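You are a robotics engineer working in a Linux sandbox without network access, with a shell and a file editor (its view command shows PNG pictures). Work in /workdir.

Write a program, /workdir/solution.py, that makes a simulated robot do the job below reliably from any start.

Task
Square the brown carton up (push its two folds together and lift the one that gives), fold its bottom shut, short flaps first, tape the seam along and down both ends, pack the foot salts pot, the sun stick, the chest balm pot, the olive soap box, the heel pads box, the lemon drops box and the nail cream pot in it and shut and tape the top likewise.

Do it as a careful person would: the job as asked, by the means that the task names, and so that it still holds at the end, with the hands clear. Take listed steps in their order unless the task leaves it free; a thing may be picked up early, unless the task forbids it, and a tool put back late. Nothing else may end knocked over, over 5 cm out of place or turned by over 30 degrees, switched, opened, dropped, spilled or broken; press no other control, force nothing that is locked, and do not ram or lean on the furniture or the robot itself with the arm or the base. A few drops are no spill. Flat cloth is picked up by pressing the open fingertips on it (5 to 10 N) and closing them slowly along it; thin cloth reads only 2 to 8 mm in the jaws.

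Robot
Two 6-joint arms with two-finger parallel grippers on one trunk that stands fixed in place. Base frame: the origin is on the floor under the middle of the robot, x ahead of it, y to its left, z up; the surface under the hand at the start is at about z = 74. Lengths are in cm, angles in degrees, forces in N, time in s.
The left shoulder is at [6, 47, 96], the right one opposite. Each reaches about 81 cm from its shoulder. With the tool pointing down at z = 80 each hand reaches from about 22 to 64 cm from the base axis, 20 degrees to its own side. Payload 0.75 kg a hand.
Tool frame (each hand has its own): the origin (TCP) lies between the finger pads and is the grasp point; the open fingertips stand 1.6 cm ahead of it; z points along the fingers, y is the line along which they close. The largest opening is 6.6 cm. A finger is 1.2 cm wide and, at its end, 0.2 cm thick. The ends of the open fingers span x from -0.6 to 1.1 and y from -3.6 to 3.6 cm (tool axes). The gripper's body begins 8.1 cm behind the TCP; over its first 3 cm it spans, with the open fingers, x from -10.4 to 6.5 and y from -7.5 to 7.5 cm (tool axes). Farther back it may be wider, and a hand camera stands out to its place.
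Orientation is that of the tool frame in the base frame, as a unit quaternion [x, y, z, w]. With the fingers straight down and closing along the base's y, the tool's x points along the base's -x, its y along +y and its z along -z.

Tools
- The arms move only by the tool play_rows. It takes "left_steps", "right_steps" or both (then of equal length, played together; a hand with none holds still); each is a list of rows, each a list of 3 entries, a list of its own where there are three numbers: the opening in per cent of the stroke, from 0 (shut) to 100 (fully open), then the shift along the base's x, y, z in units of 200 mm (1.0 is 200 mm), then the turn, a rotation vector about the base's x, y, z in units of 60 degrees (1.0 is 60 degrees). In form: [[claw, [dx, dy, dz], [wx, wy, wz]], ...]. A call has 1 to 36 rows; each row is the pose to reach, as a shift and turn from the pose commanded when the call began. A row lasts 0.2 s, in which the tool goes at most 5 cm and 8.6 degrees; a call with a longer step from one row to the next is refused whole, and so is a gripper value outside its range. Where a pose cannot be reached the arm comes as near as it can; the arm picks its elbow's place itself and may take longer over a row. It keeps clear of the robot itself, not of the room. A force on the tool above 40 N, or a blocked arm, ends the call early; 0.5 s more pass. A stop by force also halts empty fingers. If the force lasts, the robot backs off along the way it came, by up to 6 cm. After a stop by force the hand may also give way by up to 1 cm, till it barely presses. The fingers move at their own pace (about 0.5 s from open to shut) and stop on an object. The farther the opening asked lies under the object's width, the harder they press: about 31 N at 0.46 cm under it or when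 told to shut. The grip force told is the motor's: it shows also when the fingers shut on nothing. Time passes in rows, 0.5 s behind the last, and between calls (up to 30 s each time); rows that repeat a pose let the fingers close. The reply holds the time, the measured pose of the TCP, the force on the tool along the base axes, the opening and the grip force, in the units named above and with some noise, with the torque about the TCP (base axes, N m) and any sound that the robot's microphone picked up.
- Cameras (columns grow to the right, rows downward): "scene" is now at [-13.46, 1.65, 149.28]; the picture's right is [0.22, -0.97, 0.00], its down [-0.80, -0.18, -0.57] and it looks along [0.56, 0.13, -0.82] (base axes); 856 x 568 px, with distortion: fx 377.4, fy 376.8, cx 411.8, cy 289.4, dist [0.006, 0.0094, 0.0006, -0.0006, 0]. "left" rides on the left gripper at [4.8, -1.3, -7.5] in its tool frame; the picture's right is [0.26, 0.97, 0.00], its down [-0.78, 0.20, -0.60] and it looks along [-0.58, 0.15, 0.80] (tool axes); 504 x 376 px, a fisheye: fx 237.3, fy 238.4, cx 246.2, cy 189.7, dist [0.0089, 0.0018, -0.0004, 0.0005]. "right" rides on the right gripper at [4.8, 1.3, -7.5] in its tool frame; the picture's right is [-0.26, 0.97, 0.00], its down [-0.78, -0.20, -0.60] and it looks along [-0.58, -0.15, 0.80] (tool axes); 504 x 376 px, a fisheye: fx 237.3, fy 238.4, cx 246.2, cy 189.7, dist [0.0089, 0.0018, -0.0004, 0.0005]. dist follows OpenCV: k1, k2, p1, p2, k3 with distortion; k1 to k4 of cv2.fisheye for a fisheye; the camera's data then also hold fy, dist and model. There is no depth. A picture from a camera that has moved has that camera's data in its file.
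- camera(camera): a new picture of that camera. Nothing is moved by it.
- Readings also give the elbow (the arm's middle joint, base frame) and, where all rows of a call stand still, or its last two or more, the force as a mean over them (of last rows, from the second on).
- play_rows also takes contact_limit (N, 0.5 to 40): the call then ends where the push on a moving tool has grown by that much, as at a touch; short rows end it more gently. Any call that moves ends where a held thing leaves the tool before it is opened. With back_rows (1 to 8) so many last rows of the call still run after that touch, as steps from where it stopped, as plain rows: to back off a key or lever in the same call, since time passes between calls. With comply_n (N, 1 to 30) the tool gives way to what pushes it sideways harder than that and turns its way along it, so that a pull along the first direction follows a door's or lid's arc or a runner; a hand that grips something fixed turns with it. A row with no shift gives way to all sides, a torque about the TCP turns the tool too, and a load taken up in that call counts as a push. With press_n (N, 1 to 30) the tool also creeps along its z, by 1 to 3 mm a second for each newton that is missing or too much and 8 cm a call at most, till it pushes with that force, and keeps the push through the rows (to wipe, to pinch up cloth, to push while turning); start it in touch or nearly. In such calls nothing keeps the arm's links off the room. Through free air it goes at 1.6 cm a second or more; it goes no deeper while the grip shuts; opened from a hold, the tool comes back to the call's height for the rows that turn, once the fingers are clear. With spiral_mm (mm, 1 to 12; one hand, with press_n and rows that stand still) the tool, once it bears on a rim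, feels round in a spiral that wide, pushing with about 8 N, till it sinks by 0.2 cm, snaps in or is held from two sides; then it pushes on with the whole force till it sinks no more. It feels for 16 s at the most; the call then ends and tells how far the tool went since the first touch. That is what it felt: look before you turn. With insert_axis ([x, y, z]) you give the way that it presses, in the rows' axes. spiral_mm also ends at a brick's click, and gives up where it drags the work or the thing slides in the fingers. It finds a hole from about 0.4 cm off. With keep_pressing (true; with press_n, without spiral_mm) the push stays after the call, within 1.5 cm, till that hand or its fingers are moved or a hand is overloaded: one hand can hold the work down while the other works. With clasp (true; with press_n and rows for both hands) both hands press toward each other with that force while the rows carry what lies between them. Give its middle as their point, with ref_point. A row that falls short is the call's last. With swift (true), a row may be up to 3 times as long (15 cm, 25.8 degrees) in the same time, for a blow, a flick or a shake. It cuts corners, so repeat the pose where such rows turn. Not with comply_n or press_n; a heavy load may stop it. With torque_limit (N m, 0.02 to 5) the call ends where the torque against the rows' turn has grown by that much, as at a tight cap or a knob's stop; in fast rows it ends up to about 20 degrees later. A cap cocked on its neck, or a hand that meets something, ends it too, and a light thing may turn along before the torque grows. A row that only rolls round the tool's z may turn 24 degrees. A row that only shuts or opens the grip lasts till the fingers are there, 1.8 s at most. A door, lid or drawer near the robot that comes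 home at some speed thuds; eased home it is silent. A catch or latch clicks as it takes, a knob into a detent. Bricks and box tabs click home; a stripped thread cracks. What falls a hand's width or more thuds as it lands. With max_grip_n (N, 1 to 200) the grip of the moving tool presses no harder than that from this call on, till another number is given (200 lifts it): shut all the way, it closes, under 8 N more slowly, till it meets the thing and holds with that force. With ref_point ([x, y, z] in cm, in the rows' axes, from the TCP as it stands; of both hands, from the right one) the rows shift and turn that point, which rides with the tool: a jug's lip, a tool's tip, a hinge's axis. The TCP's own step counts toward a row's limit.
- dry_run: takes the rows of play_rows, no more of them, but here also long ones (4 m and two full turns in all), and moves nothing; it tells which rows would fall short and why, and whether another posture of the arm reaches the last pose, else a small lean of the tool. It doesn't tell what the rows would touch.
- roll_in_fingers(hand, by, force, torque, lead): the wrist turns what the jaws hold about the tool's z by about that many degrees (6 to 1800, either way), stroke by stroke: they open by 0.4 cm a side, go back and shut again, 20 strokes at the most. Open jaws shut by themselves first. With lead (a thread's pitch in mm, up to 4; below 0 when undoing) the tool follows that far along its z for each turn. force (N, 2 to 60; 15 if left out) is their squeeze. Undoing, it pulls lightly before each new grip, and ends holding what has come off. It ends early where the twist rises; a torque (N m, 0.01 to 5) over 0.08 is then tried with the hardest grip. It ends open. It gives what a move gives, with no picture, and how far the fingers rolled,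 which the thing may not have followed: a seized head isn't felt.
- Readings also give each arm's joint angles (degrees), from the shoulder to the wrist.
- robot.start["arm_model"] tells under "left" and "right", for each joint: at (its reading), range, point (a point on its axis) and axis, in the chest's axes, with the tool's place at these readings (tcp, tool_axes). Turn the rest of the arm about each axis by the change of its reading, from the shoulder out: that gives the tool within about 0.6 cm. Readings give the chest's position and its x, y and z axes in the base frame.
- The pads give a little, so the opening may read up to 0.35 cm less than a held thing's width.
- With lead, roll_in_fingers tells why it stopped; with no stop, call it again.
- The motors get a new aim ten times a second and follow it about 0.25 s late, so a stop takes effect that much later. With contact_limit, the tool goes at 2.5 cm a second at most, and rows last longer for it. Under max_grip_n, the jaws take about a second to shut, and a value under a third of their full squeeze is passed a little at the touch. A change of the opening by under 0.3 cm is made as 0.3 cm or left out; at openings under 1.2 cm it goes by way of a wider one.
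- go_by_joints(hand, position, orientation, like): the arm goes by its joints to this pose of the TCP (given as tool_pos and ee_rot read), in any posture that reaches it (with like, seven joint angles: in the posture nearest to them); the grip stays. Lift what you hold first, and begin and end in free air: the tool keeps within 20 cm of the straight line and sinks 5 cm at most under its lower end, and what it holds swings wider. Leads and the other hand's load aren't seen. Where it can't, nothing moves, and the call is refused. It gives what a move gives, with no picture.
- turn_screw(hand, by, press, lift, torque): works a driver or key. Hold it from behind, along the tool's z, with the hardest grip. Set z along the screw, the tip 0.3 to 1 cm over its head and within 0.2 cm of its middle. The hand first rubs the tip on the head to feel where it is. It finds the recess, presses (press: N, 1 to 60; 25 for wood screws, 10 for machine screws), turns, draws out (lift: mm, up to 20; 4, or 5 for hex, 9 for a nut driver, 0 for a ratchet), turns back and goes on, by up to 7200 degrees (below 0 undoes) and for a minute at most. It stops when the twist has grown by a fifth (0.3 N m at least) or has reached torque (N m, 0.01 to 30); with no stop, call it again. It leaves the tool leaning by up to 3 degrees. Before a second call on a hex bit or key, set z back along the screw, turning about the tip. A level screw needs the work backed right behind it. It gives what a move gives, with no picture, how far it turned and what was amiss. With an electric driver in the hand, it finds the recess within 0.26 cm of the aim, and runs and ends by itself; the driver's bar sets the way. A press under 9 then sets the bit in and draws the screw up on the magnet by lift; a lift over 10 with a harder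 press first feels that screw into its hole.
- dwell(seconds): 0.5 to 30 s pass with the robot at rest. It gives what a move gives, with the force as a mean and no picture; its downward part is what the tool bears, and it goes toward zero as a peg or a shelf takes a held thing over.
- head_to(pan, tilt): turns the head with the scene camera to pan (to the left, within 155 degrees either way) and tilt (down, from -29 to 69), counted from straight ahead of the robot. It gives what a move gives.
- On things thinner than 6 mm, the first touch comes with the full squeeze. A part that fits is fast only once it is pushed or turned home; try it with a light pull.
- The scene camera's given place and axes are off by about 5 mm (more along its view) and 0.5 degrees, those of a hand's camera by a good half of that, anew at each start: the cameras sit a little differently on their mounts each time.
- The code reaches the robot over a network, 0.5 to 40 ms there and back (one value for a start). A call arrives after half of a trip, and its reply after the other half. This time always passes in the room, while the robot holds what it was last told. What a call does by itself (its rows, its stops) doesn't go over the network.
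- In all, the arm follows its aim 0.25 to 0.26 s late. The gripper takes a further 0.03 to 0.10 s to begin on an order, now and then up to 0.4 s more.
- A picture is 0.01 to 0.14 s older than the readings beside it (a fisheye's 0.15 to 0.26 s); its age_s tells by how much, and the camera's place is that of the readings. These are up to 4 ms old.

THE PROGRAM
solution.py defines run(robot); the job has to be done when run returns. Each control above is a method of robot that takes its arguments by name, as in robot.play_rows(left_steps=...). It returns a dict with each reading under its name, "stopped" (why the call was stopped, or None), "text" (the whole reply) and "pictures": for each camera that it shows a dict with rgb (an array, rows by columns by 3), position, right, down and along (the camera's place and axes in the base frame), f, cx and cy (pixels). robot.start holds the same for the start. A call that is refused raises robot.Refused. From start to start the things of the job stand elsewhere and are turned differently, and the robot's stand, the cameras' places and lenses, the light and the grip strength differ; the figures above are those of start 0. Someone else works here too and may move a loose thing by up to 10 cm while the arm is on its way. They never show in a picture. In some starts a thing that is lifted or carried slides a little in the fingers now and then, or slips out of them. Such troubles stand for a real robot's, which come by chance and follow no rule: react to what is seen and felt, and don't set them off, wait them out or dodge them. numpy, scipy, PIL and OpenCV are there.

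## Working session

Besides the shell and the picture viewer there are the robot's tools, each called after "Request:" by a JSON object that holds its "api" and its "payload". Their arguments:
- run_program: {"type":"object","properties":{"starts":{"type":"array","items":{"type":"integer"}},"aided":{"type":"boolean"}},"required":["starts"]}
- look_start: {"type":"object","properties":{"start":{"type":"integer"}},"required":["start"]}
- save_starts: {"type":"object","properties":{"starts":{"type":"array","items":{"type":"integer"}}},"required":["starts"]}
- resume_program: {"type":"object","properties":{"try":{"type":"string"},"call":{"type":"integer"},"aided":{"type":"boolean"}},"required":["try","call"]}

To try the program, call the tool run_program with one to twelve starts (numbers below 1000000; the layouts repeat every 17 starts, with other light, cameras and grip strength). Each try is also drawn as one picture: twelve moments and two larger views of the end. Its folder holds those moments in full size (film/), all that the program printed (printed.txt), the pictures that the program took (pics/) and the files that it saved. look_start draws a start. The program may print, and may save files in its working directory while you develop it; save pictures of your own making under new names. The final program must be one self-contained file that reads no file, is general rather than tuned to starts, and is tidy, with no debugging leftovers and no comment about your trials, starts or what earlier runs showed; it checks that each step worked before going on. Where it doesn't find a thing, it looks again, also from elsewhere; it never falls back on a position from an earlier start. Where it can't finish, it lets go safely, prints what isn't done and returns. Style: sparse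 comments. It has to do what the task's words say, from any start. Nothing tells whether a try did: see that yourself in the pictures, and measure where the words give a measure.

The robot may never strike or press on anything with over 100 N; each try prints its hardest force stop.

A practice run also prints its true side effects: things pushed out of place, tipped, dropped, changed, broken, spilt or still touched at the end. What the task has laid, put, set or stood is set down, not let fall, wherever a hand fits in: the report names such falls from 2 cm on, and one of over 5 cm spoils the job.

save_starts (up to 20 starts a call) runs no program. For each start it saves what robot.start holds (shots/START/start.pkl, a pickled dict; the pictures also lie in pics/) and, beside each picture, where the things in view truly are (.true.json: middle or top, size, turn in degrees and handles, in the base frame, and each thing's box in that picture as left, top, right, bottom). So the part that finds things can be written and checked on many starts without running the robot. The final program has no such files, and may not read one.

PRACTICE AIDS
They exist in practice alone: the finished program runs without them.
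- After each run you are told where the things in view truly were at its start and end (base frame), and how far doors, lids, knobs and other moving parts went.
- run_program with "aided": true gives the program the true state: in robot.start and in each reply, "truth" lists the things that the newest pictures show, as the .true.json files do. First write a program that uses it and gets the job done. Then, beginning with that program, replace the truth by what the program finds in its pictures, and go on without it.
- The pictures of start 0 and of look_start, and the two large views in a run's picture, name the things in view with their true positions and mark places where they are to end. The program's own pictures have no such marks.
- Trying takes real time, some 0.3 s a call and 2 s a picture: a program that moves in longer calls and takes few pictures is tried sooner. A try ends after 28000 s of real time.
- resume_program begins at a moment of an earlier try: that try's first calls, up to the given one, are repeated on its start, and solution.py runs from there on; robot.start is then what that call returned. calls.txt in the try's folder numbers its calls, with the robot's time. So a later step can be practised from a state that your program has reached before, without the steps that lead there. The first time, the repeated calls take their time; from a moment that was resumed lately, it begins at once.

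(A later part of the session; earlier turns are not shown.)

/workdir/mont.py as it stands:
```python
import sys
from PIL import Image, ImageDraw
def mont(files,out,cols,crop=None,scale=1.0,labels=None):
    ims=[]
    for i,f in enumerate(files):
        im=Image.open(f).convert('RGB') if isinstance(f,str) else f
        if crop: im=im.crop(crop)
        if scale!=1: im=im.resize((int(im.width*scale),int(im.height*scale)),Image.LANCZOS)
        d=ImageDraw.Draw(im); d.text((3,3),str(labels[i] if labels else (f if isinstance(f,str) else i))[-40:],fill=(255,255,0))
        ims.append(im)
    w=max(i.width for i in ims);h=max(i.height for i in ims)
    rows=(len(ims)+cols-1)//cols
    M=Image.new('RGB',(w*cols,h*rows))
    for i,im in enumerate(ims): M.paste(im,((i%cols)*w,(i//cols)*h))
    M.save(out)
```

```bash
cd /workdir; cat L.py; for s in 7 8 9; do echo "--- $s"; grep -n 'oliv' runs/104_start$s/log.txt | cut -c1-170 | head -24; done
```

```text
import glob
import re
exec(re.sub(r'(?m)^( *)#D ',r'\1',''.join(open(f).read() for f in sorted(glob.glob('/workdir/src/[a-y]_*.py')))).replace('  #D ','; '))
CALL0=0
exec(open('/workdir/src/dev.py').read())
print=say
from PIL import Image
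from mont import mont
def shots(run):
    run=glob.glob(f'/workdir/runs/{str(run).zfill(3)}*')[0]; out=[]
    with open(run+'/shots.pkl','rb') as f:
        while True:
            try: n,tag,cam,c,tr,r=pickle.load(f)
            except EOFError: return out
            c['rgb']=cv2.imdecode(c['rgb'],1); out.append((n,tag,cam,c,tr,r))
import tools
def view(S,target=(36,-9,92),f=700,w=504,h=376,cols=3):
    mont([tools.upright(s[3],list(target),f=f,w=w,h=h) if s[2]=='scene' else Image.fromarray(s[3]['rgb']).resize((w,h)) for s in S],'/workdir/v/a.png',cols,labels=[f'{s[0]} {s[1]}' for s in S])
HAND=np.array([(0,3.6,1.6),(0,-3.6,1.6)]+[(x,y,z) for x in (-2.5,2.5) for y in (-7.5,7.5) for z in (-8.1,-11)]+[(6.5,y,z) for y in (-2,2) for z in (-7.5,-11)]+[(-10.4,y,z) for y in (-3,3) for z in (-9,-15)]+[(x,y,-20) for x in (-4,4) for y in (-4,4)])
def clear(P):
    W=P.p+HAND@P.R.T; plat=np.maximum(W[:,0]-18.5,W[:,2]-83.3).min()
    return min(plat,(W[2:,2]-74.9).min())
def track(side,way,q=None,first=None):
    Q=[]
    for P in way:
        S=postures(side,P.p,P.R)
        if not S: return None
        q=(S[first or 0] if q is None else min(S,key=lambda s:np.abs(s-q).max())); Q.append(q)
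    return np.array(Q)
def marg(side,way):
    best=-99
    for f in (0,1):
        Q=track(side,way,first=f)
        if Q is not None: best=max(best,min(min(room(q) for q in Q),60-np.abs(np.diff(Q,axis=0)).max() if len(Q)>1 else 99))
    return best
def yawn(y): return vec(-sin(y),cos(y),0)

def shots(run,start=None):
    run=sorted(glob.glob(f'/workdir/runs/{str(run).zfill(3)}_start{"*" if start is None else start}'))[0]; out=[]
    with open(run+'/shots.pkl','rb') as f:
        while True:
            try: n,tag,cam,c,tr,r=pickle.load(f)
            except EOFError: return out
            c['rgb']=cv2.imdecode(c['rgb'],1); out.append((n,tag,cam,c,tr,r))
def ortho(v,x0,x1,y0,y1,z,ppc=10,F=None):
    xs=x1-np.arange(int((x1-x0)*ppc))/ppc; ys=y1-np.arange(int((y1-y0)*ppc))/ppc
    A,B=np.meshgrid(xs,ys,indexing='ij'); P=np.stack([A,B,np.full(A.shape,z)],-1)
    if F is not None: P=F[0]+P@F[1].T
    uv=v.project(P).astype(np.float32)
    return cv2.remap(v.rgb,uv[...,0],uv[...,1],cv2.INTER_CUBIC)
def draw(d,s=None,scale=1):
    im=cv2.resize(d.view.rgb,None,fx=scale,fy=scale,interpolation=cv2.INTER_CUBIC)
    for i,m in enumerate(d.pixels[:,1]):
        if not d.shown[i] or np.abs(m).max()>3000: continue
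        m=(m+.5)*scale-.5; cv2.circle(im,tuple(int(x*4) for x in m),5,(0,255,0) if s is None or s[i]>.25 else (255,0,255),-1,cv2.LINE_AA,2)
    return Image.fromarray(im)
def ck(run,start,name='ready'):
    return unflatten(pickle.load(open(f'/workdir/runs/{run:03d}_start{start}/ck_{name}.pkl','rb'))[1],{})
def trueview(j,s):
    v=View(s[3]); cam=s[2]
    v.p,v.R=v.nudged(j.body.head) if cam=='scene' else j.body.arms[cam].eye(v,np.delete(vec(*s[5][cam+'_joint angles']),2)); return v
import json
def truth(st):
    T={}
    for f in sorted(glob.glob(f'/workdir/shots/{st%17}/pics/*.true.json')):
        for t in json.load(open(f))['things']: T[t['name']]=t
    return T
def calibrated(st):
    from fake import Fake
    j=Job(Fake()); b=j.body; j.board,j.flat,b.head,A=pickle.load(open(f'/workdir/runs/063_start{st}/cal.pkl','rb'))
    for h,(o,m) in A.items(): b.arms[h].offset,b.arms[h].mount=o,m
    return j
def crop(v,c,half=24,ppc=12):
    a=unit(c-v.p); r=unit(np.cross(a,Z)); d=np.cross(a,r); n=int(2*half*ppc); t=(np.arange(n)-n/2)/ppc
    P=c+t[None,:,None]*r+t[:,None,None]*d; uv=v.project(P).astype(np.float32)
    im=cv2.remap(v.rgb,uv[...,0],uv[...,1],cv2.INTER_CUBIC)
    def to(px):
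        R=v.rays(px.reshape(-1,2)); W=v.p+R*(((c-v.p)@a)/(R@a))[:,None]-c
        return np.column_stack([W@r,W@d])*ppc+n/2
    return im,to
def sheet(run,start,tags=None,ck_=None,c=None,cols=4,half=22,ppc=8,cam=None,out='v/a.png'):
    S=[s for s in shots(run,start) if (tags is None or s[0] in tags or s[1] in tags) and (cam is None or s[2]==cam)]
    n=int(2*half*ppc)
    ims=[Image.fromarray(crop(View(s[3]),vec(*(c or (37,-6,86))),half,ppc)[0]) if s[2]=='scene' else Image.fromarray(s[3]['rgb']).resize((n,n*3//4)) for s in S]
    mont(ims,out,cols,labels=[f'{s[0]} {s[1]}' for s in S])
def over(c,v,half=20,ppc=12,centre=None):
    im,to=crop(v,c.centre if centre is None else centre,half,ppc); d=c.sketch(v); sc=responses(d,2)[1][:,2:7].max(1)
    for p,sh,s in zip(d.pixels,d.shown,sc):
        if sh:
            m=to(p[1])[0]; cv2.circle(im,(int(m[0]*4),int(m[1]*4)),7,(0,255,0) if s>.25 else (255,0,255),-1,cv2.LINE_AA,2)
    return Image.fromarray(im)
def why(j,arm,way,but=('carton',)):
    out=[]; blocks=j.body.obstacles(*but)
    for q in arm.postures(way[1],-30):
        (B,a),(A,b)=arm.follow(q,way[:1]),arm.follow(q,way[2:]); Q=np.array(B[::-1]+A)
        g=[gap(padded(arm.balls(p,way[1].grip)),blocks) for p in Q]
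        out.append(f'room{min(a,b):.0f} gap{min(g):.1f}@{np.argmin(g)}/{len(Q)} lo{fm(Q.min(0),0)} hi{fm(Q.max(0),0)}')
    return ' || '.join(out)
def forces(run,st):
    F=[]
    with open(f'/workdir/runs/{run:03d}_start{st}/forces.pkl','rb') as f:
        while True:
            try: F.append(pickle.load(f))
            except EOFError: return F
--- 7
18:169 inspect oliv True (34.0,23.9,78.7) tilt0 [33.9, 24.2, 78.6] 0
19:173 oliv True 0.84 (34.0,24.0,78.6) seen (0.0,0.1,-0.0) tilt0 true (-0.4,0.3,-0.1) tilt0
20:179 hold oliv 0.52 o3.0 (0.0,0.0,0.0) tilt1 true (0.8,0.3,-0.0) tilt1
148:764 oliv True 1.10 (26.2,34.8,78.6) seen (0.1,0.2,-0.1) tilt0 true (-0.3,0.8,-0.1) tilt0
149:770 hold oliv 0.50 o3.0 (0.0,0.0,0.0) tilt1 true (-0.3,0.5,-0.2) tilt1
150:783 oliv False 0.54 (28.1,9.3,78.6) seen (0.5,-0.1,-0.0) tilt0 true (-0.1,0.3,-0.1) tilt0
151:Once more: the olive soap box is not where it was.
152:793 inspect oliv True (27.9,9.0,78.7) tilt0 [27.7, 9.2, 78.6] 0
153:800 oliv False 0.42 (27.9,8.9,78.7) seen (-0.0,-0.0,0.1) tilt0 true (-0.2,0.5,-0.1) tilt0
154:Once more: the olive soap box is not where it was.
155:810 inspect oliv True (27.9,8.9,78.7) tilt0 [27.7, 9.2, 78.6] 0
156:816 oliv False 0.47 (28.1,9.3,78.6) seen (0.4,0.1,-0.0) tilt0 true (-0.1,0.5,-0.1) tilt0
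157:Once more: the olive soap box is not where it was.
158:826 inspect oliv True (27.9,9.0,78.7) tilt0 [27.7, 9.2, 78.6] 0
159:833 oliv False 0.49 (27.9,9.2,78.7) seen (0.2,0.1,0.1) tilt0 true (-0.2,0.5,-0.1) tilt0
160:Once more: the olive soap box is not where it was.
161:843 inspect oliv True (27.9,8.9,78.7) tilt0 [27.7, 9.2, 78.6] 0
162:850 oliv False 0.49 (28.0,8.5,78.7) seen (-0.2,-0.3,0.0) tilt0 true (-0.1,0.6,-0.1) tilt0
163:Once more: the olive soap box is not where it was.
165:Once more: the olive soap box could not be packed.
166:875 inspect oliv True (27.8,8.9,78.7) tilt0 [27.7, 9.2, 78.6] 0
167:882 oliv False 0.45 (27.9,8.6,78.9) seen (-0.1,-0.3,0.2) tilt0 true (-0.1,0.5,-0.1) tilt0
168:Once more: the olive soap box is not where it was.
169:892 inspect oliv True (27.9,8.9,78.7) tilt0 [27.7, 9.2, 78.6] 0
--- 8
16:154 inspect oliv True (39.8,20.5,78.7) tilt0 [39.2, 20.6, 78.6] 0
17:158 oliv True 0.91 (39.8,20.6,78.7) seen (-0.0,0.1,0.0) tilt0 true (-0.9,0.1,-0.1) tilt0
18:165 hold oliv 0.49 o3.0 (0.0,0.0,0.0) tilt1 true (1.0,0.0,-0.1) tilt2
120:677 oliv True 1.09 (36.0,40.6,78.6) seen (-0.0,0.1,-0.0) tilt0 true (-0.7,0.8,-0.1) tilt0
121:683 hold oliv 0.60 o3.0 (0.0,0.0,0.0) tilt1 true (1.1,0.1,-0.4) tilt0
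122:696 oliv False 0.40 (28.5,8.9,78.8) seen (-0.3,0.2,0.1) tilt0 true (-0.8,0.7,-0.1) tilt0
123:Once more: the olive soap box is not where it was.
124:706 inspect oliv True (28.8,9.0,78.7) tilt0 [28.1, 8.9, 78.6] 0
125:712 oliv False 0.43 (28.9,9.0,78.6) seen (0.1,-0.1,-0.0) tilt0 true (-0.8,0.7,-0.1) tilt0
126:Once more: the olive soap box is not where it was.
127:722 inspect oliv True (28.8,8.9,78.7) tilt0 [28.1, 8.9, 78.6] 0
128:729 oliv False 0.50 (28.5,9.1,78.8) seen (-0.1,0.3,0.2) tilt0 true (-0.7,0.7,-0.1) tilt0
129:Once more: the olive soap box is not where it was.
130:739 inspect oliv True (28.8,8.9,78.7) tilt0 [28.1, 8.9, 78.6] 0
131:746 oliv False 0.40 (28.4,8.9,78.7) seen (-0.3,0.3,0.0) tilt0 true (-0.8,0.7,-0.1) tilt0
132:Once more: the olive soap box is not where it was.
133:756 inspect oliv True (28.8,8.9,78.7) tilt0 [28.1, 8.9, 78.6] 0
134:763 oliv False 0.52 (28.5,9.0,78.8) seen (-0.2,0.3,0.2) tilt0 true (-0.7,0.7,-0.1) tilt0
135:Once more: the olive soap box is not where it was.
137:Once more: the olive soap box could not be packed.
138:788 inspect oliv True (28.7,8.9,78.7) tilt0 [28.1, 8.9, 78.6] 0
139:795 oliv False 0.41 (28.4,8.9,78.8) seen (-0.2,0.2,0.1) tilt0 true (-0.7,0.6,-0.1) tilt0
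140:Once more: the olive soap box is not where it was.
141:805 inspect oliv True (28.8,8.9,78.7) tilt0 [28.1, 8.9, 78.6] 0
--- 9
18:183 inspect oliv True (35.9,17.8,78.7) tilt0 [35.3, 18.3, 78.6] 0
19:187 oliv True 0.97 (35.9,17.8,78.7) seen (-0.0,0.0,0.0) tilt0 true (-0.9,0.5,-0.1) tilt0
20:194 hold oliv 1.03 o3.0 (-0.2,0.0,0.3) tilt1 true (1.3,0.6,-0.1) tilt0
114:658 oliv True 1.05 (54.3,45.6,77.6) seen (0.3,-0.5,-0.1) tilt0 true (-0.4,1.2,-0.0) tilt0
115:665 hold oliv 0.76 o3.0 (-0.0,0.0,0.6) tilt1 true (0.9,0.3,-0.2) tilt1
116:678 oliv False 0.45 (29.6,8.6,78.8) seen (-0.5,-0.1,0.2) tilt0 true (-0.7,0.6,-0.1) tilt0
117:Once more: the olive soap box is not where it was.
118:688 inspect oliv True (29.8,8.6,78.7) tilt0 [29.2, 8.9, 78.6] 0
119:694 oliv False 0.39 (29.5,8.5,78.7) seen (-0.3,0.2,0.1) tilt0 true (-0.5,0.8,-0.1) tilt0
120:Once more: the olive soap box is not where it was.
121:704 inspect oliv True (29.8,8.7,78.7) tilt0 [29.2, 8.9, 78.6] 0
122:710 oliv False 0.43 (29.4,8.7,78.8) seen (-0.3,0.2,0.1) tilt0 true (-0.5,0.8,-0.1) tilt0
123:Once more: the olive soap box is not where it was.
124:720 inspect oliv True (29.8,8.6,78.7) tilt0 [29.2, 8.9, 78.6] 0
125:727 oliv False 0.41 (29.4,8.5,78.7) seen (-0.3,0.2,0.1) tilt0 true (-0.4,0.9,-0.1) tilt0
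126:Once more: the olive soap box is not where it was.
127:737 inspect oliv True (29.8,8.6,78.7) tilt0 [29.2, 8.9, 78.6] 0
128:742 oliv False 0.38 (30.1,8.5,78.6) seen (0.1,-0.3,-0.0) tilt0 true (-0.4,0.8,-0.1) tilt0
129:Once more: the olive soap box is not where it was.
131:Once more: the olive soap box could not be packed.
132:767 inspect oliv True (30.0,8.7,78.7) tilt0 [29.2, 8.9, 78.6] 0
133:773 oliv False 0.36 (29.4,8.6,78.8) seen (-0.4,0.3,0.1) tilt0 true (-0.6,0.9,-0.1) tilt0
134:Once more: the olive soap box is not where it was.
135:783 inspect oliv True (29.8,8.6,78.7) tilt0 [29.2, 8.9, 78.6] 0
```

```bash
cd /workdir; cat src/f_shell.py src/i_fold.py
```

```text
# ---------------------------------------------------------------- the carton's shape, and finding it in pictures

WIDE, LONG, FLAP = 7.7, 11.2, 7.65
FAR, LEFT, NEAR, RIGHT = range(4)
HINGES, INSET = vec(5.09, 4.68, 5.09, 4.68), vec(.2, .5, .2, .5)
CARTON_FLOOR = BOARD + .8
PLATFORM = vec((18.8, -99, 83.3), (18.8, 99, 83.3), (-50, 99, 83.3), (-50, -99, 83.3))


def hidden(points, eye, panels):
    """Which points lie behind any of these rectangles."""
    corner, u, v = panels[:, 0], panels[:, 1] - panels[:, 0], panels[:, 3] - panels[:, 0]
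    normal, rays = np.cross(u, v), points - eye
    t = ((corner - eye) * normal).sum(1) / (rays @ normal.T + 1e-9)
    hit = eye + t[..., None] * rays[:, None] - corner
    inside = [np.abs((hit * side).sum(2) / (side * side).sum(1) - .5) < .5 for side in (u, v)]
    return (inside[0] & inside[1] & (t > 0) & ((1 - t) * np.linalg.norm(rays, axis=1)[:, None] > .7)).any(1)


class Carton:
    """x runs across the seam, y along it, z out of the end that is worked on. Flaps count inward from upright."""

    def __init__(self, stance, x, y, yaw, skew=0, flaps=(0, 0, 0, 0)):
        self.stance, self.numbers = stance, vec(x, y, yaw, skew, *flaps)
        self.place, self.yaw, self.skew, self.flaps = self.numbers[:2], yaw, skew, self.numbers[4:]
        self.R = rz(yaw) @ ry(-90 * (stance == 'lying'))
        self.centre = vec(x, y, BOARD + {'lying': .2 + WIDE * cos(skew), 'bottom up': 12.75, 'upright': 5.25}[stance])
        self.top = self.centre + HINGES[LEFT] * self.R[:, 2]

    @property
    def shut(self):
        return self.flaps.min() > 80

    def at(self, pose):
        """The true pose for one that is given from the middle between the short flaps' hinges."""
        return Pose(self.top + self.R @ pose.p, self.R @ pose.R, pose.grip, pose.push and (self.R @ pose.push[0], pose.push[1]))

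    def panels(self):
        """The corners of the four flaps, the four walls and, while they are open, the other end's flaps."""
        start = vec((1, -1), (1, 1), (-1, 1), (-1, -1)) @ vec((WIDE * cos(self.skew), -WIDE * sin(self.skew), 0), (0, LONG, 0))
        end = np.roll(start, -1, 0)
        along = (end - start) / np.linalg.norm(end - start, axis=1)[:, None]
        up = np.outer(HINGES, Z)
        a, b = start + along * INSET[:, None], end - along * INSET[:, None]
        out = FLAP * (np.outer(cos(self.flaps), Z) + sin(self.flaps)[:, None] * np.cross(Z, along))
        panels = [(a + up, b + up, b + up + out, a + up + out), (start - up, end - up, end + up, start + up)]
        if self.stance != 'upright':
            panels.append((a - up, b - up, b - up - FLAP * Z, a - up - FLAP * Z))
        return self.centre + np.concatenate([np.stack(corners, 1) for corners in panels]) @ self.R.T

    def encloses(self, points):
        return (np.abs((points[..., :2] - self.place) @ self.R[:2, :2]) < (WIDE, LONG)).all(-1) & (self.stance == 'upright')

    def block(self):
        corners = (self.panels.reshape(-1, 3) - self.centre) @ self.R
        low, high = corners.min(0) - .2, corners.max(0) + .2
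        return Block(self.centre + self.R @ (low + high) / 2, self.R, (high - low) / 2)

    def blocks(self):
        blocks = []
        for a, b, c, d in self.panels:
            blocks.append(Block((a + c) / 2, frame(d - a, b - a), vec(.2, math.dist(a, b) / 2, math.dist(a, d) / 2)))
        return blocks

    def sketch(self, view, flaps=range(4)):
        """Its edges as a view shows them, with those of these flaps only."""
        blend, panel, kind = outline(len(self.panels))
        points = np.einsum('npc,ncx->npx', blend, self.panels[panel])
        shown = ~hidden(points[:, 1], view.p, np.vstack([self.panels, [PLATFORM]])) & ((panel > 3) | np.isin(panel, flaps))
        return sketch(view, Edges(points, kind), shown)

    def changed(self, by):
        x, y, yaw, skew, *flaps = self.numbers + by
        return Carton(self.stance, x, y, yaw, skew, flaps)

    def with_flaps(self, flaps):
        return Carton(self.stance, *self.numbers[:4], flaps)

    def likeness(self, view, flap):
        """How well a view bears out this flap: edges round it, and none across its face."""
        a, b, c, d = self.panels[flap]
        rim = edges([(d, c, EITHER, 5), (a, d, EITHER, 3), (b, c, EITHER, 3)])
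        face = a + np.linspace(.12, .88, 5)[:, None, None] * (b - a) + np.linspace(.12, .9, 14)[:, None] * (d - a)
        drawn, pixels = sketch(view, rim, ~hidden(rim.points[:, 1], view.p, self.panels)), view.project(face)
        seen = ~hidden(face.reshape(-1, 3), view.p, self.panels).reshape(5, -1) * sample(view.clear, pixels)
        steps = (np.linalg.norm(np.diff(sample(view.tone, pixels), axis=1), axis=2) * seen[:, 1:] * seen[:, :-1]).max(1)
        facing = min(1, 4 * abs(unit(np.cross(b - a, d - a)) @ unit(view.p - c)))
        off = np.arange(-4, 4.1, .5) * math.dist(view.p, c) / view.focal[0]
        edge = (responses(drawn, 4)[1] * np.exp(-off ** 2 / .18)).max(1) - .4 * drawn.shown * sample(view.clear, drawn.pixels[:, 1])
        return edge.sum() - facing * (steps ** 2 / (steps ** 2 + .02)).sum()

    def gapes(self, views):
        """Whether the views show a long flap standing open."""
        best = [sum(self.changed((angle - self.flaps[flap]) * np.eye(8)[4 + flap]).likeness(view, flap) for view in views)
                for flap in (FAR, NEAR) for angle in range(16, 61, 3)]  #D print('gapes', max(best))
        return max(best) > 1.5

    def taped(self, view):
        """At which places, from the right wall over the seam to the left wall, a view shows tape on both sides of the middle."""
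        along = np.r_[-14.2, -12.8, np.linspace(-10, 10, 9), 12.8, 14.2]
        down = (np.abs(along) - LONG - .15).clip(0)
        middles = self.top + np.column_stack([0 * along, along - np.sign(along) * down, .55 - down]) @ self.R.T
        normals = np.where(down[:, None] > 0, np.outer(np.sign(along), self.R[:, 1]), Z)
        pixels = view.project(middles[:, None] + np.outer((-5.6, -.7, .7, 5.6), self.R[:, 0]))
        orange, clear = sample(cv2.blur(view.tone, (3, 3)), pixels)[..., 1:].sum(2), sample(view.clear, pixels) > 0
        card = np.where(clear, orange, np.inf)[:, ::3].min(1)
        facing = ((view.p - middles) * normals).sum(1) > .25 * np.linalg.norm(view.p - middles, axis=1)
        return facing & clear[:, 1:3].all(1) & (orange[:, 1:3].min(1) > card + .25)

    def fitted(self, views, spread, flaps=range(4), reach=24):
        """The carton near this one that suits the views best, and the share of its edges that they show."""
        free = np.flatnonzero(spread)

        def model(x):
            carton = self.changed(x @ np.eye(8)[free])
            return [carton.sketch(view, flaps) for view in views]

        x, score = search(model, np.zeros(len(free)), vec(*spread)[free], reach)
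        return self.changed(x @ np.eye(8)[free]), score.sum()

    def with_flaps_found(self, views):
        carton = self
        for flap in (NEAR, LEFT, RIGHT, FAR, NEAR):
            options = [carton.changed((angle - carton.flaps[flap]) * np.eye(8)[4 + flap]) for angle in range(int(min(self.flaps[flap], 0)) - 16, 101, 2)]
            scores = [sum(option.likeness(view, flap) for view in views) - abs(option.flaps[flap] - self.flaps[flap]) / 60 for option in options]
            carton = options[int(np.argmax(scores))]
        return carton

    def found(self, views, within=1):
        """The carton as the views show it, if it is not far from this guess."""
        lying = self.stance == 'lying'
        loose = not lying and not self.shut
        spread = (2.5, 2.5, 6, 12 if lying else 4 * (self.stance != 'upright'), 0, 0, 0, 0)
        starts = [(0, 0, 0)] + [np.multiply(way, (5, 5, 14)) * within for way in itertools.product((-1, 0, 1), repeat=3)
                                if 0 < np.abs(way).sum() <= within]
        fits = [self.changed((*start, 0, 0, 0, 0, 0)).fitted(views, spread, range(4 * (not loose))) for start in starts]
        carton = max(fits, key=lambda fit: fit[1])[0]
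        if loose:
            carton = carton.with_flaps_found(views)
        return carton.fitted(views, (.6, .6, 2, spread[3] / 2) + (4 * loose,) * 4, reach=6)


@functools.cache
def outline(count):
    """The pieces of the edges of so many panels: how each is blended from its panel's corners, the panel, the kind."""
    corner, lines, panel = np.eye(4), [], []
    for i in range(count):
        across = 4 if i % 2 else 6
        sides = ((0, 1, across), (1, 2, 3), (2, 3, across)) if i // 4 == 1 else ((1, 2, 2), (2, 3, across), (3, 0, 2))
        lines += [(corner[a], corner[b], EITHER, n) for a, b, n in sides]
        panel += [i] * sum(n for _, _, n in sides)
    blend, kind = edges(lines)
    return blend, np.array(panel), kind


# ---------------------------------------------------------------- squaring and folding

FOLD_A, FOLD_B, FOLD_C = 18.5, -3.5, -18.4
WORK = {'bottom up': vec(35, -12.5, 44), 'upright': vec(41.3, -12, 43)}
ACROSS, HOLDING = ((-2.5, 3, 6), (-3.3, 3.6, 5.5), (-3.3, 3.6, 3.2)), (-2.8, 3.3, 1.1)
DOWN_ALREADY = 74
WATCH = {'left': Pose(vec(34, 21, 109), rz(-80) @ ry(-10) @ DOWN, STROKE), 'right': Pose(vec(40, -37, 109), rz(90) @ ry(-10) @ DOWN, STROKE)}


def flipped(way):
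    return [pose._replace(R=pose.R @ rz(180)) for pose in way]


def pinch_way(pose, grip=4.5, back=8):
    pose = pose._replace(grip=grip)
    return [shifted(pose, -back * pose.R[:, 2]), pose]


def on_flap(flap, bend, lean=0, along=0, radius=5.2, grip=0, tilt=None):
    """Pinches a flap that is bent inward so far. Lean turns the hand in the flap's plane, tilt is its own bend."""
    F = rz(90 * (flap - LEFT))
    hinge = vec(along, (WIDE, LONG)[flap % 2], HINGES[flap] - HINGES[LEFT])
    return tip_at(F @ (hinge + rx(bend) @ (0, 0, radius)), F @ rx(bend if tilt is None else tilt) @ ry(lean) @ DOWN, grip)


def overbend(rest, goal):
    """How far a flap has to be bent, so that it springs back to a goal."""
    return rest + (goal - rest + 7.6) / .53


def twisting(flap, rest, goal, lean, tilt):
    """Pinches a flap with the hand tilted so much more, and bends it inward."""
    def pinch(bend, tilt=None):
        return on_flap(flap, bend, lean, -.6 * sin(lean), tilt=tilt)

    peak = overbend(rest, goal)
    way = pinch_way(pinch(rest, rest + tilt), STROKE, 7) + [pinch(rest + tilt / 2, rest + tilt)]
    way += [pinch(bend) for bend in (*np.linspace(rest + max(tilt, 25), peak, 3), (goal + peak) / 2)]
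    return way + pinch_way(pinch(goal + 6), 4, 9)[::-1]


def straddling(k, inward, up, roll=0, grip=STROKE, press=0, pitch=32):
    """One finger's tip over the short flap at end k, the other outside the near long flap."""
    span = -X * cos(roll) + vec(0, -k * sin(pitch), cos(pitch)) * sin(roll)
    R = frame((0, -k * cos(pitch), -sin(pitch)), -k * span)
    return tip_at(vec(-4, k * (LONG - inward), up) + span * (grip / 2 + .1), R, grip, (-press * Z, TIP * Z))


def latching_way(k, rest):
    """One finger folds the short flap and bears on the carton; the other rolls the long flap over it; both let go.

    A short flap that is down already lies under the long one, so the finger comes to it from the end."""
    def touch(bend, off=.6):
        return 5.6 * sin(bend) - off * cos(bend), 5.6 * cos(bend) + off * sin(bend), 0

    if rest > DOWN_ALREADY:
        fold = [(-6, 10, 45), *np.linspace((-4, 3.5, 45), (0, 1, 45), 5), *np.linspace((1, 1, 45), (3.4, .6, 45), 4)]
    else:
        fold = [(-4, 10, 0), (-3, touch(rest, 2)[1], 0), *(touch(bend) for bend in np.linspace(rest, 105, 8))]
    roll = [(4.3 - 1.8 * t, -1.6 + 1.2 * t, 90 * t, min(STROKE, 9 - 4.8 * t), 12) for t in np.linspace(fold[0][2] / 90, 1, 7)]
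    leave = [(2.5, -.4, 85, STROKE, 4), (0, .8, 85), (-4, 3.5, 80), (-6, 10, 60)]
    return [straddling(k, *step) for step in fold + roll + leave]


def poking(k, slant, out, radius, off):
    """Shut fingers from end k at the far (k = 1) or near long flap, when that is bent out so far; off counts inward."""
    pitch, heading = slant
    along = (np.interp(out, (-30, -5, 60), (2.5, -1.2, 0)) + .6 * max(0, radius - 7)) * (off > 0)
    point = (k * (WIDE + radius * sin(out) - off * cos(out)), k * along, .4 + radius * cos(out) + off * sin(out))
    return tip_at(point, rz(heading) @ frame((0, -k * cos(pitch), -sin(pitch)), k * X), 0)


def bending_out(rest, goal):
    """Steps for poking that leave a flap, which rests so far out, at a goal."""
    to = max(overbend(rest, goal), 2 * goal + 8)
    leave = [(.8 * to - 4, 5.5, .5), (goal + 8, 5.5, 1), (goal - 10, 6, 3), (goal - 20, 12, 3)]
    return [(rest, 10, 2.8), (rest, 5.5, 2.6), *((out, 5.5, .3) for out in np.linspace(rest, to, 11)), *leave]


def bending_in(rest, goal):
    leave = [(goal - 15, 5.8, -1.2), (goal + 6, 6, -2), (goal + 6, 9, -2), (goal + 6, 11, -2)]
    return [(rest - 12, 12.5, -3), (rest, 7.2, -2.8), *((out, 5.8, -1.2) for out in np.linspace(rest, goal - 34, 11)), *leave]


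def over_flaps(x, y, z, press=0):
    """Shut fingers that lie slantwise across the long flaps."""
    d = -vec(sin(50), cos(50), 0)
    return tip_at((x, y, z), frame(d * cos(19) - Z * sin(19), np.cross(d, Z)), 0, (-press * Z, TIP * Z))


def sweeping(rest):
    """Steps for over_flaps that push the far long flap in, close to where the right hand bears, and ride over its edge."""
    arc = [(WIDE - 5.5 * sin(bend) + off * cos(bend), -4, .9 + 5.5 * cos(bend) + off * sin(bend))
           for bend, off in ((rest, 3), *((bend, .2) for bend in np.linspace(rest, max(rest, 50), 5)))]
    return [(arc[0][0] + 3, 2, 12), *arc, (.5, -4, 6), (-.5, 0, 6.2)]


class Folder(Porter):
    def note_carton(self, carton):
        self.carton = carton
        self.body.things['carton'] = carton.block()

    def watch(self, *arms):
        """Draws these hands back to where they overlook the carton; returns their views and the head's."""
        for arm in arms:
            self.body.travel(arm, WATCH[arm.side])
        return [self.look()] + [self.look(arm) for arm in arms]

    def see_carton(self, *arms):
        """Finds the carton near where it should be; looks again, and farther round, if it doesn't show well."""
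        for within in (1, 2):
            views = self.watch(*arms or (self.left, self.right))
            carton, score = self.carton.found(views, within)  #D self.score = score
            if score > 22 * len(views):
                self.note_carton(carton)
                return views
        raise Failed('the carton is not to be made out')

    def both(self, way, **how):
        """Moves both hands; the way is a function of the arm."""
        return self.body.go(**{arm.side: way(arm) for arm in (self.left, self.right)}, **how)

    def follow(self, ways, part, **how):
        return self.body.go(**{side: way[part] for side, way in ways.items()}, **how)

    def roomiest(self, arm, ways, enough=1.2, touched=('carton',), spare=lambda way: np.inf):
        """The first of these ways that leaves the arm enough room, else the one that leaves most."""
        blocks, best, most = self.body.obstacles(*touched), None, 0
        for way in ways:
            room_left = min(enough, spare(way))
            if room_left > most:
                room_left = min(room_left, self.leeway(arm, way, blocks, most))
            if room_left > most:
                best, most = way, room_left
        if best is None:
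            raise Failed(f'the {arm.side} arm has no room at the {next(iter(touched))}')
        return best

    def beside(self, flap, way):
        """The room between a hand that works on this flap and the other flaps."""
        others = [block for i, block in enumerate(self.carton.blocks()[:4]) if i != flap]
        return min(gap(hand_balls(pose, pose.grip), others) for pose in filled(way))

    def approach(self, **ways):
        """Brings the hands to where their ways begin, from above if there is no plain route."""
        body = self.body
        for side, way in ways.items():
            try:
                body.travel(body.arms[side], way[0], way[1:])
            except Failed:
                body.travel(body.arms[side], shifted(way[0], 9 * Z), way)
                body.move(body.arms[side], way[0])
        body.settle(*(body.arms[side] for side in ways))

    def open_out(self, fork):
        """Pushes the two folds together and swings the one that gives up and over."""
        body, F = self.body, rz(self.flat[2])

        def tips(k, y, z, inward=0, up=0):
            grip = .25 if k > 0 else fork
            point = F @ (0, y + k * .4 * (grip + .4), z + .3 * (grip + .4)) + (*self.flat[:2], BOARD)
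            return tip_at(point, F @ rx(-36 * k) @ DOWN, grip, (F @ (0, -k * inward, up), TIP * Z))

        def swing(angle, inward=0, up=0):
            return tips(-1, FOLD_B - 15 * cos(angle), 15 * sin(angle), inward, up)

        edge = {1: FOLD_A, -1: FOLD_C}
        rise = ((8, 22, 10), (15, 17, 7), (25, 14, 4), (40, 10, 0), (55, 8, 0), (70, 7, 0), (85, 5, -5))
        over = [swing(angle, 0, -20) for angle in (95, 110, 120, 128)]
        back = [swing(angle, 0, -7) for angle in (120, 110, 100)] + [swing(96)._replace(grip=3)]
        self.approach(left=[tips(1, FOLD_A + 2, 4), tips(1, FOLD_A, 0)], right=[tips(-1, FOLD_C - 2, 4), *(swing(*s) for s in rise), *over])
        self.both(lambda arm: tips(arm.sign, edge[arm.sign] + 1.8 * arm.sign, 0, 0, -9), speed=1.2)
        self.both(lambda arm: [tips(arm.sign, edge[arm.sign], 0, push, -9) for push in (3, 22)], speed=.4)
        body.go(left=[tips(1, FOLD_A, 0, push, -9) for _, push, _ in rise], right=[swing(*step) for step in rise], speed=.7)
        body.go(left=tips(1, FOLD_A + 1, 0), right=over[0], speed=1)
        body.move(self.left, [tips(1, FOLD_A + 8, 4), tips(1, FOLD_A + 14, 22)])  #D self.dev('away')
        body.move(self.right, over[1:], speed=.7, hold=2)  #D self.dev('over')
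        body.move(self.right, back, speed=1, hold=2)  #D self.dev('back')
        body.move(self.right, [shifted(back[-1], F @ (0, -y, z)) for y, z in ((2.5, 1), (4, 3.5), (10, 8))], speed=1)

    def square_up(self):
        for fork in (1.15, 1.4, .9, 1.15, 1.6):
            if self.carton:
                break
            self.park(self.left, self.right)
            self.note_flat(find_flat(self.look(), self.flat))
            self.open_out(fork)
            self.note_carton(Carton('lying', *(rz(self.flat[2]) @ (0, 5.5, 0))[:2] + self.flat[:2], self.flat[2], 4))
            try:
                self.see_carton()
            except Failed:
                self.carton = None
        if self.carton is None or abs(self.carton.skew) > 20:
            raise Failed('the carton does not open out')

    def carry(self, arm, flap, holds, goal):
        """Takes the carton by a flap, in the best of these ways, and stands it at a goal."""
        start, ways = self.carton, []
        corners = (start.panels.reshape(-1, 3) - start.centre) @ start.R
        for hold, dip in holds:
            way = pinch_way(start.at(hold._replace(R=ry(dip) @ hold.R)))
            for t, clear in [(t, 2.5) for t in np.linspace(0, 1, 11)] + [(1, 1), (1, -.2)]:
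                R = rz(start.yaw + (goal.yaw - start.yaw) * t) @ ry(-90 * (1 - t) * (start.stance == 'lying'))
                centre = vec(*start.place + (goal.place - start.place) * t, BOARD + clear - (corners @ R.T)[:, 2].min())
                way.append(Pose(centre + R @ (hold.p + HINGES[LEFT] * Z), R @ ry(dip * max(0, 1 - 3 * t)) @ hold.R, 0))
            ways.append(way)
        way = self.roomiest(arm, ways, spare=lambda way: self.beside(flap, way[:2]))
        self.approach(**{arm.side: way})
        self.body.move(arm, way[1], speed=1.5, options=FIRM)
        self.body.grip(arm, 0)  #D self.dev('pinch')
        held = .1 < arm.opening < .9
        if held:
            self.body.move(arm, way[2:-1], speed=1.6, spin=6)  #D self.dev('carried')
            self.body.move(arm, way[-1], speed=.5, hold=1)
            self.note_carton(goal)
        self.body.grip(arm, 4)
        self.body.move(arm, pinch_way(arm.aim, 4, 9)[0], speed=2)
        return held

    def stand_up(self):
        skew = self.carton.skew
        holds = [on_flap(FAR, 0, lean, along + WIDE * sin(skew), 3.3) for lean, along in ((-30, 0), (-15, -2.5), (-45, 0), (-30, 2.5))]
        holds = [(hold, dip) for dip in (0, 8, 15, 22) for hold in holds + flipped(holds)]
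        held = self.carton.stance != 'lying' or self.carry(self.left, FAR, holds, Carton('bottom up', *WORK['bottom up'], skew))
        self.see_carton()
        if not held:
            raise Failed('the hand missed the flap')

    def twist(self, flap, goal):
        """Pinches a flap and bends it inward: a push would tip the carton, or fold the tube flat. Says whether it gave."""
        body, carton = self.body, self.carton
        arm = self.left if flap == FAR else self.right
        ways = [twisting(flap, carton.flaps[flap], goal, lean, tilt) for tilt in (10, 20, 30) for lean in (0, -14, 14, -25, 25)]
        ways = [[carton.at(pose) for pose in each] for way in ways for each in (way, flipped(way))]
        way = self.roomiest(arm, ways, spare=lambda way: self.beside(flap, way) + .5)
        self.approach(**{arm.side: way})
        body.move(arm, way[1], speed=2, options=FIRM)
        body.move(arm, way[2], hold=3)  #D self.dev('pinch')
        gave = body.move(arm, way[3], speed=1, spin=4) and arm.opening < .9  #D self.dev('begun')
        if gave:
            body.move(arm, way[4:6], speed=1, spin=4, hold=2)  #D self.dev('twist')
            body.move(arm, way[6:8], speed=1, spin=5, hold=2)
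            self.note_carton(carton.with_flaps(np.where(np.arange(4) == flap, goal, carton.flaps)))
        body.move(arm, way[8:] if gave else way[1::-1], speed=2)
        self.see_carton()
        return gave

    def poke(self, bending, goals):
        """Bends both long flaps at once, so that the pushes cancel; the goals count outward."""
        carton, ways = self.carton, {}
        for arm, flap, goal in zip((self.left, self.right), (FAR, NEAR), goals):
            options = [[carton.at(poking(arm.sign, slant, *step)) for step in bending(-carton.flaps[flap], goal)]
                       for slant in ((55, -30), (45, -40), (50, -15), (60, 0), (40, -20))]
            ways[arm.side] = self.roomiest(arm, options + [flipped(way) for way in options])
        if min(gap_between(hand_balls(a, 0), hand_balls(b, 0)) for a, b in zip(*ways.values())) < .8:
            raise Failed('the hands would meet between the long flaps')
        self.approach(**ways)
        self.follow(ways, slice(1, 2), speed=1.5)  #D self.dev('in')
        self.follow(ways, slice(2, -4), speed=.9, hold=2)  #D self.dev('bent')
        self.follow(ways, slice(-4, None), speed=1.5)
        self.note_carton(carton.with_flaps((-goals[0], carton.flaps[LEFT], -goals[1], carton.flaps[RIGHT])))
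        self.see_carton()

    def set_long_flaps(self, goal, least, most):
        """Bends the long flaps to a goal, counted outward, unless they are between these angles."""
        for _ in range(6):
            out = -self.carton.flaps[[FAR, NEAR]]
            if out.min() < least:
                self.poke(bending_out, np.maximum(out, goal))
            elif out.max() <= most:
                return
            elif out.min() > goal + 20:
                self.poke(bending_in, (goal, goal))
            else:
                self.twist((FAR, NEAR)[out.argmax()], -goal)
        raise Failed('the long flaps do not stay where they are bent')

    def borne(self, *arms):
        """Whether these hands, which press down, have met something at the height that was meant."""
        return all(abs(arm.pose.p[2] - arm.aim.p[2] - .4) < 1.4 for arm in arms)

    def hold_down(self, *steps, speed=1.2):
        return self.body.move(self.left, [self.carton.at(over_flaps(*step)) for step in steps], speed=speed)

    def press_shut(self):
        """Lowers the fingers that lie across the long flaps. Where an edge catches on them, they ease off and slide."""
        for slide in (None, -1.2, .8):
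            if slide:
                self.hold_down((HOLDING[0] + slide, HOLDING[1], 4.2), (HOLDING[0] + slide, HOLDING[1], 1.6))
            lowered = self.hold_down(HOLDING, speed=1) and self.hold_down((*HOLDING, 8))  #D self.dev('lowered')
            if lowered and self.borne(self.left) and self.hold_down((*HOLDING, 20)):
                self.note_carton(self.carton.with_flaps((90,) * 4))  #D self.dev('down')
                return True
        return False

    def latching_ways(self):
        ways = {}
        for arm, flap in ((self.left, LEFT), (self.right, RIGHT)):
            way = [self.carton.at(pose) for pose in latching_way(arm.sign, self.carton.flaps[flap])]
            ways[arm.side] = self.roomiest(arm, (way, flipped(way)))
        return ways

    def fold_flaps(self):
        """Folds the short flaps and the near long one; the right hand keeps them so till the left has brought the far one."""
        body, carton, ways = self.body, self.carton, self.latching_ways()
        self.approach(**ways)
        if not (self.follow(ways, slice(1, 11), speed=1, hold=1) and self.borne(self.left, self.right)):
            self.follow(ways, slice(9, None, -1), speed=1.2)
            return False
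        #D self.dev('arc')
        self.follow(ways, slice(11, 17), speed=1, spin=6, hold=1)  #D self.dev('roll')
        body.move(self.left, ways['left'][17:], speed=1.2)  #D self.dev('left out')
        self.note_carton(carton.with_flaps((carton.flaps[FAR], 88, 66, 95)))
        self.see_carton(self.left)
        latched = self.carton.flaps[NEAR] > 35
        if latched:
            sweep = sweeping(self.carton.flaps[FAR])
            self.approach(left=[self.carton.at(over_flaps(*step)) for step in sweep])
            self.hold_down(*sweep[1:])  #D self.dev('swept')
            self.note_carton(self.carton.with_flaps((52, 88, 62, 95)).fitted([self.look(), self.look(self.left)], (2, 2, 6, 2, 6, 0, 6, 0))[0])  #D print('refit', fm(self.carton.numbers))
            latched = self.hold_down(*ACROSS)  #D self.dev('across')
        body.move(self.right, ways['right'][17:], speed=1.2)  #D self.dev('right out')
        return latched and self.press_shut()

    def lift_off(self):
        """Draws the left hand away, if it lies on the long flaps."""
        x, y, z = (self.left.tip - self.carton.top) @ self.carton.R
        if math.hypot(x, y, z) < 9:
            self.hold_down((x, y, z + .5), (x + 1.5, y, max(z, 1) + 3), (14, 4, 12))

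    def reopened(self):
        """Lets go of flaps that are not fast, and sees how they have sprung back."""
        self.lift_off()
        self.note_carton(self.carton.with_flaps((20, 45, 20, 45)))
        self.see_carton()

    def make_ready_to_fold(self):
        """Gets the long flaps out of the short ones' way, and braces the open tube by creasing those."""
        self.put_in_place(3)
        if self.carton.flaps[[LEFT, RIGHT]].min() > DOWN_ALREADY and self.carton.flaps[[FAR, NEAR]].max() > 12:
            return
        self.set_long_flaps(4, -1.7 if self.carton.flaps[[LEFT, RIGHT]].min() < 12 else -15, 14)
        for flap in (LEFT, RIGHT) * 3 * (self.carton.stance == 'bottom up'):
            if self.carton.flaps[flap] < 12 and not self.twist(flap, 22):
                self.set_long_flaps(7, 3, 14)
        if self.carton.stance == 'bottom up' and self.carton.flaps[[LEFT, RIGHT]].min() < 12:
            raise Failed('the short flaps do not bend')
        self.put_in_place()
```

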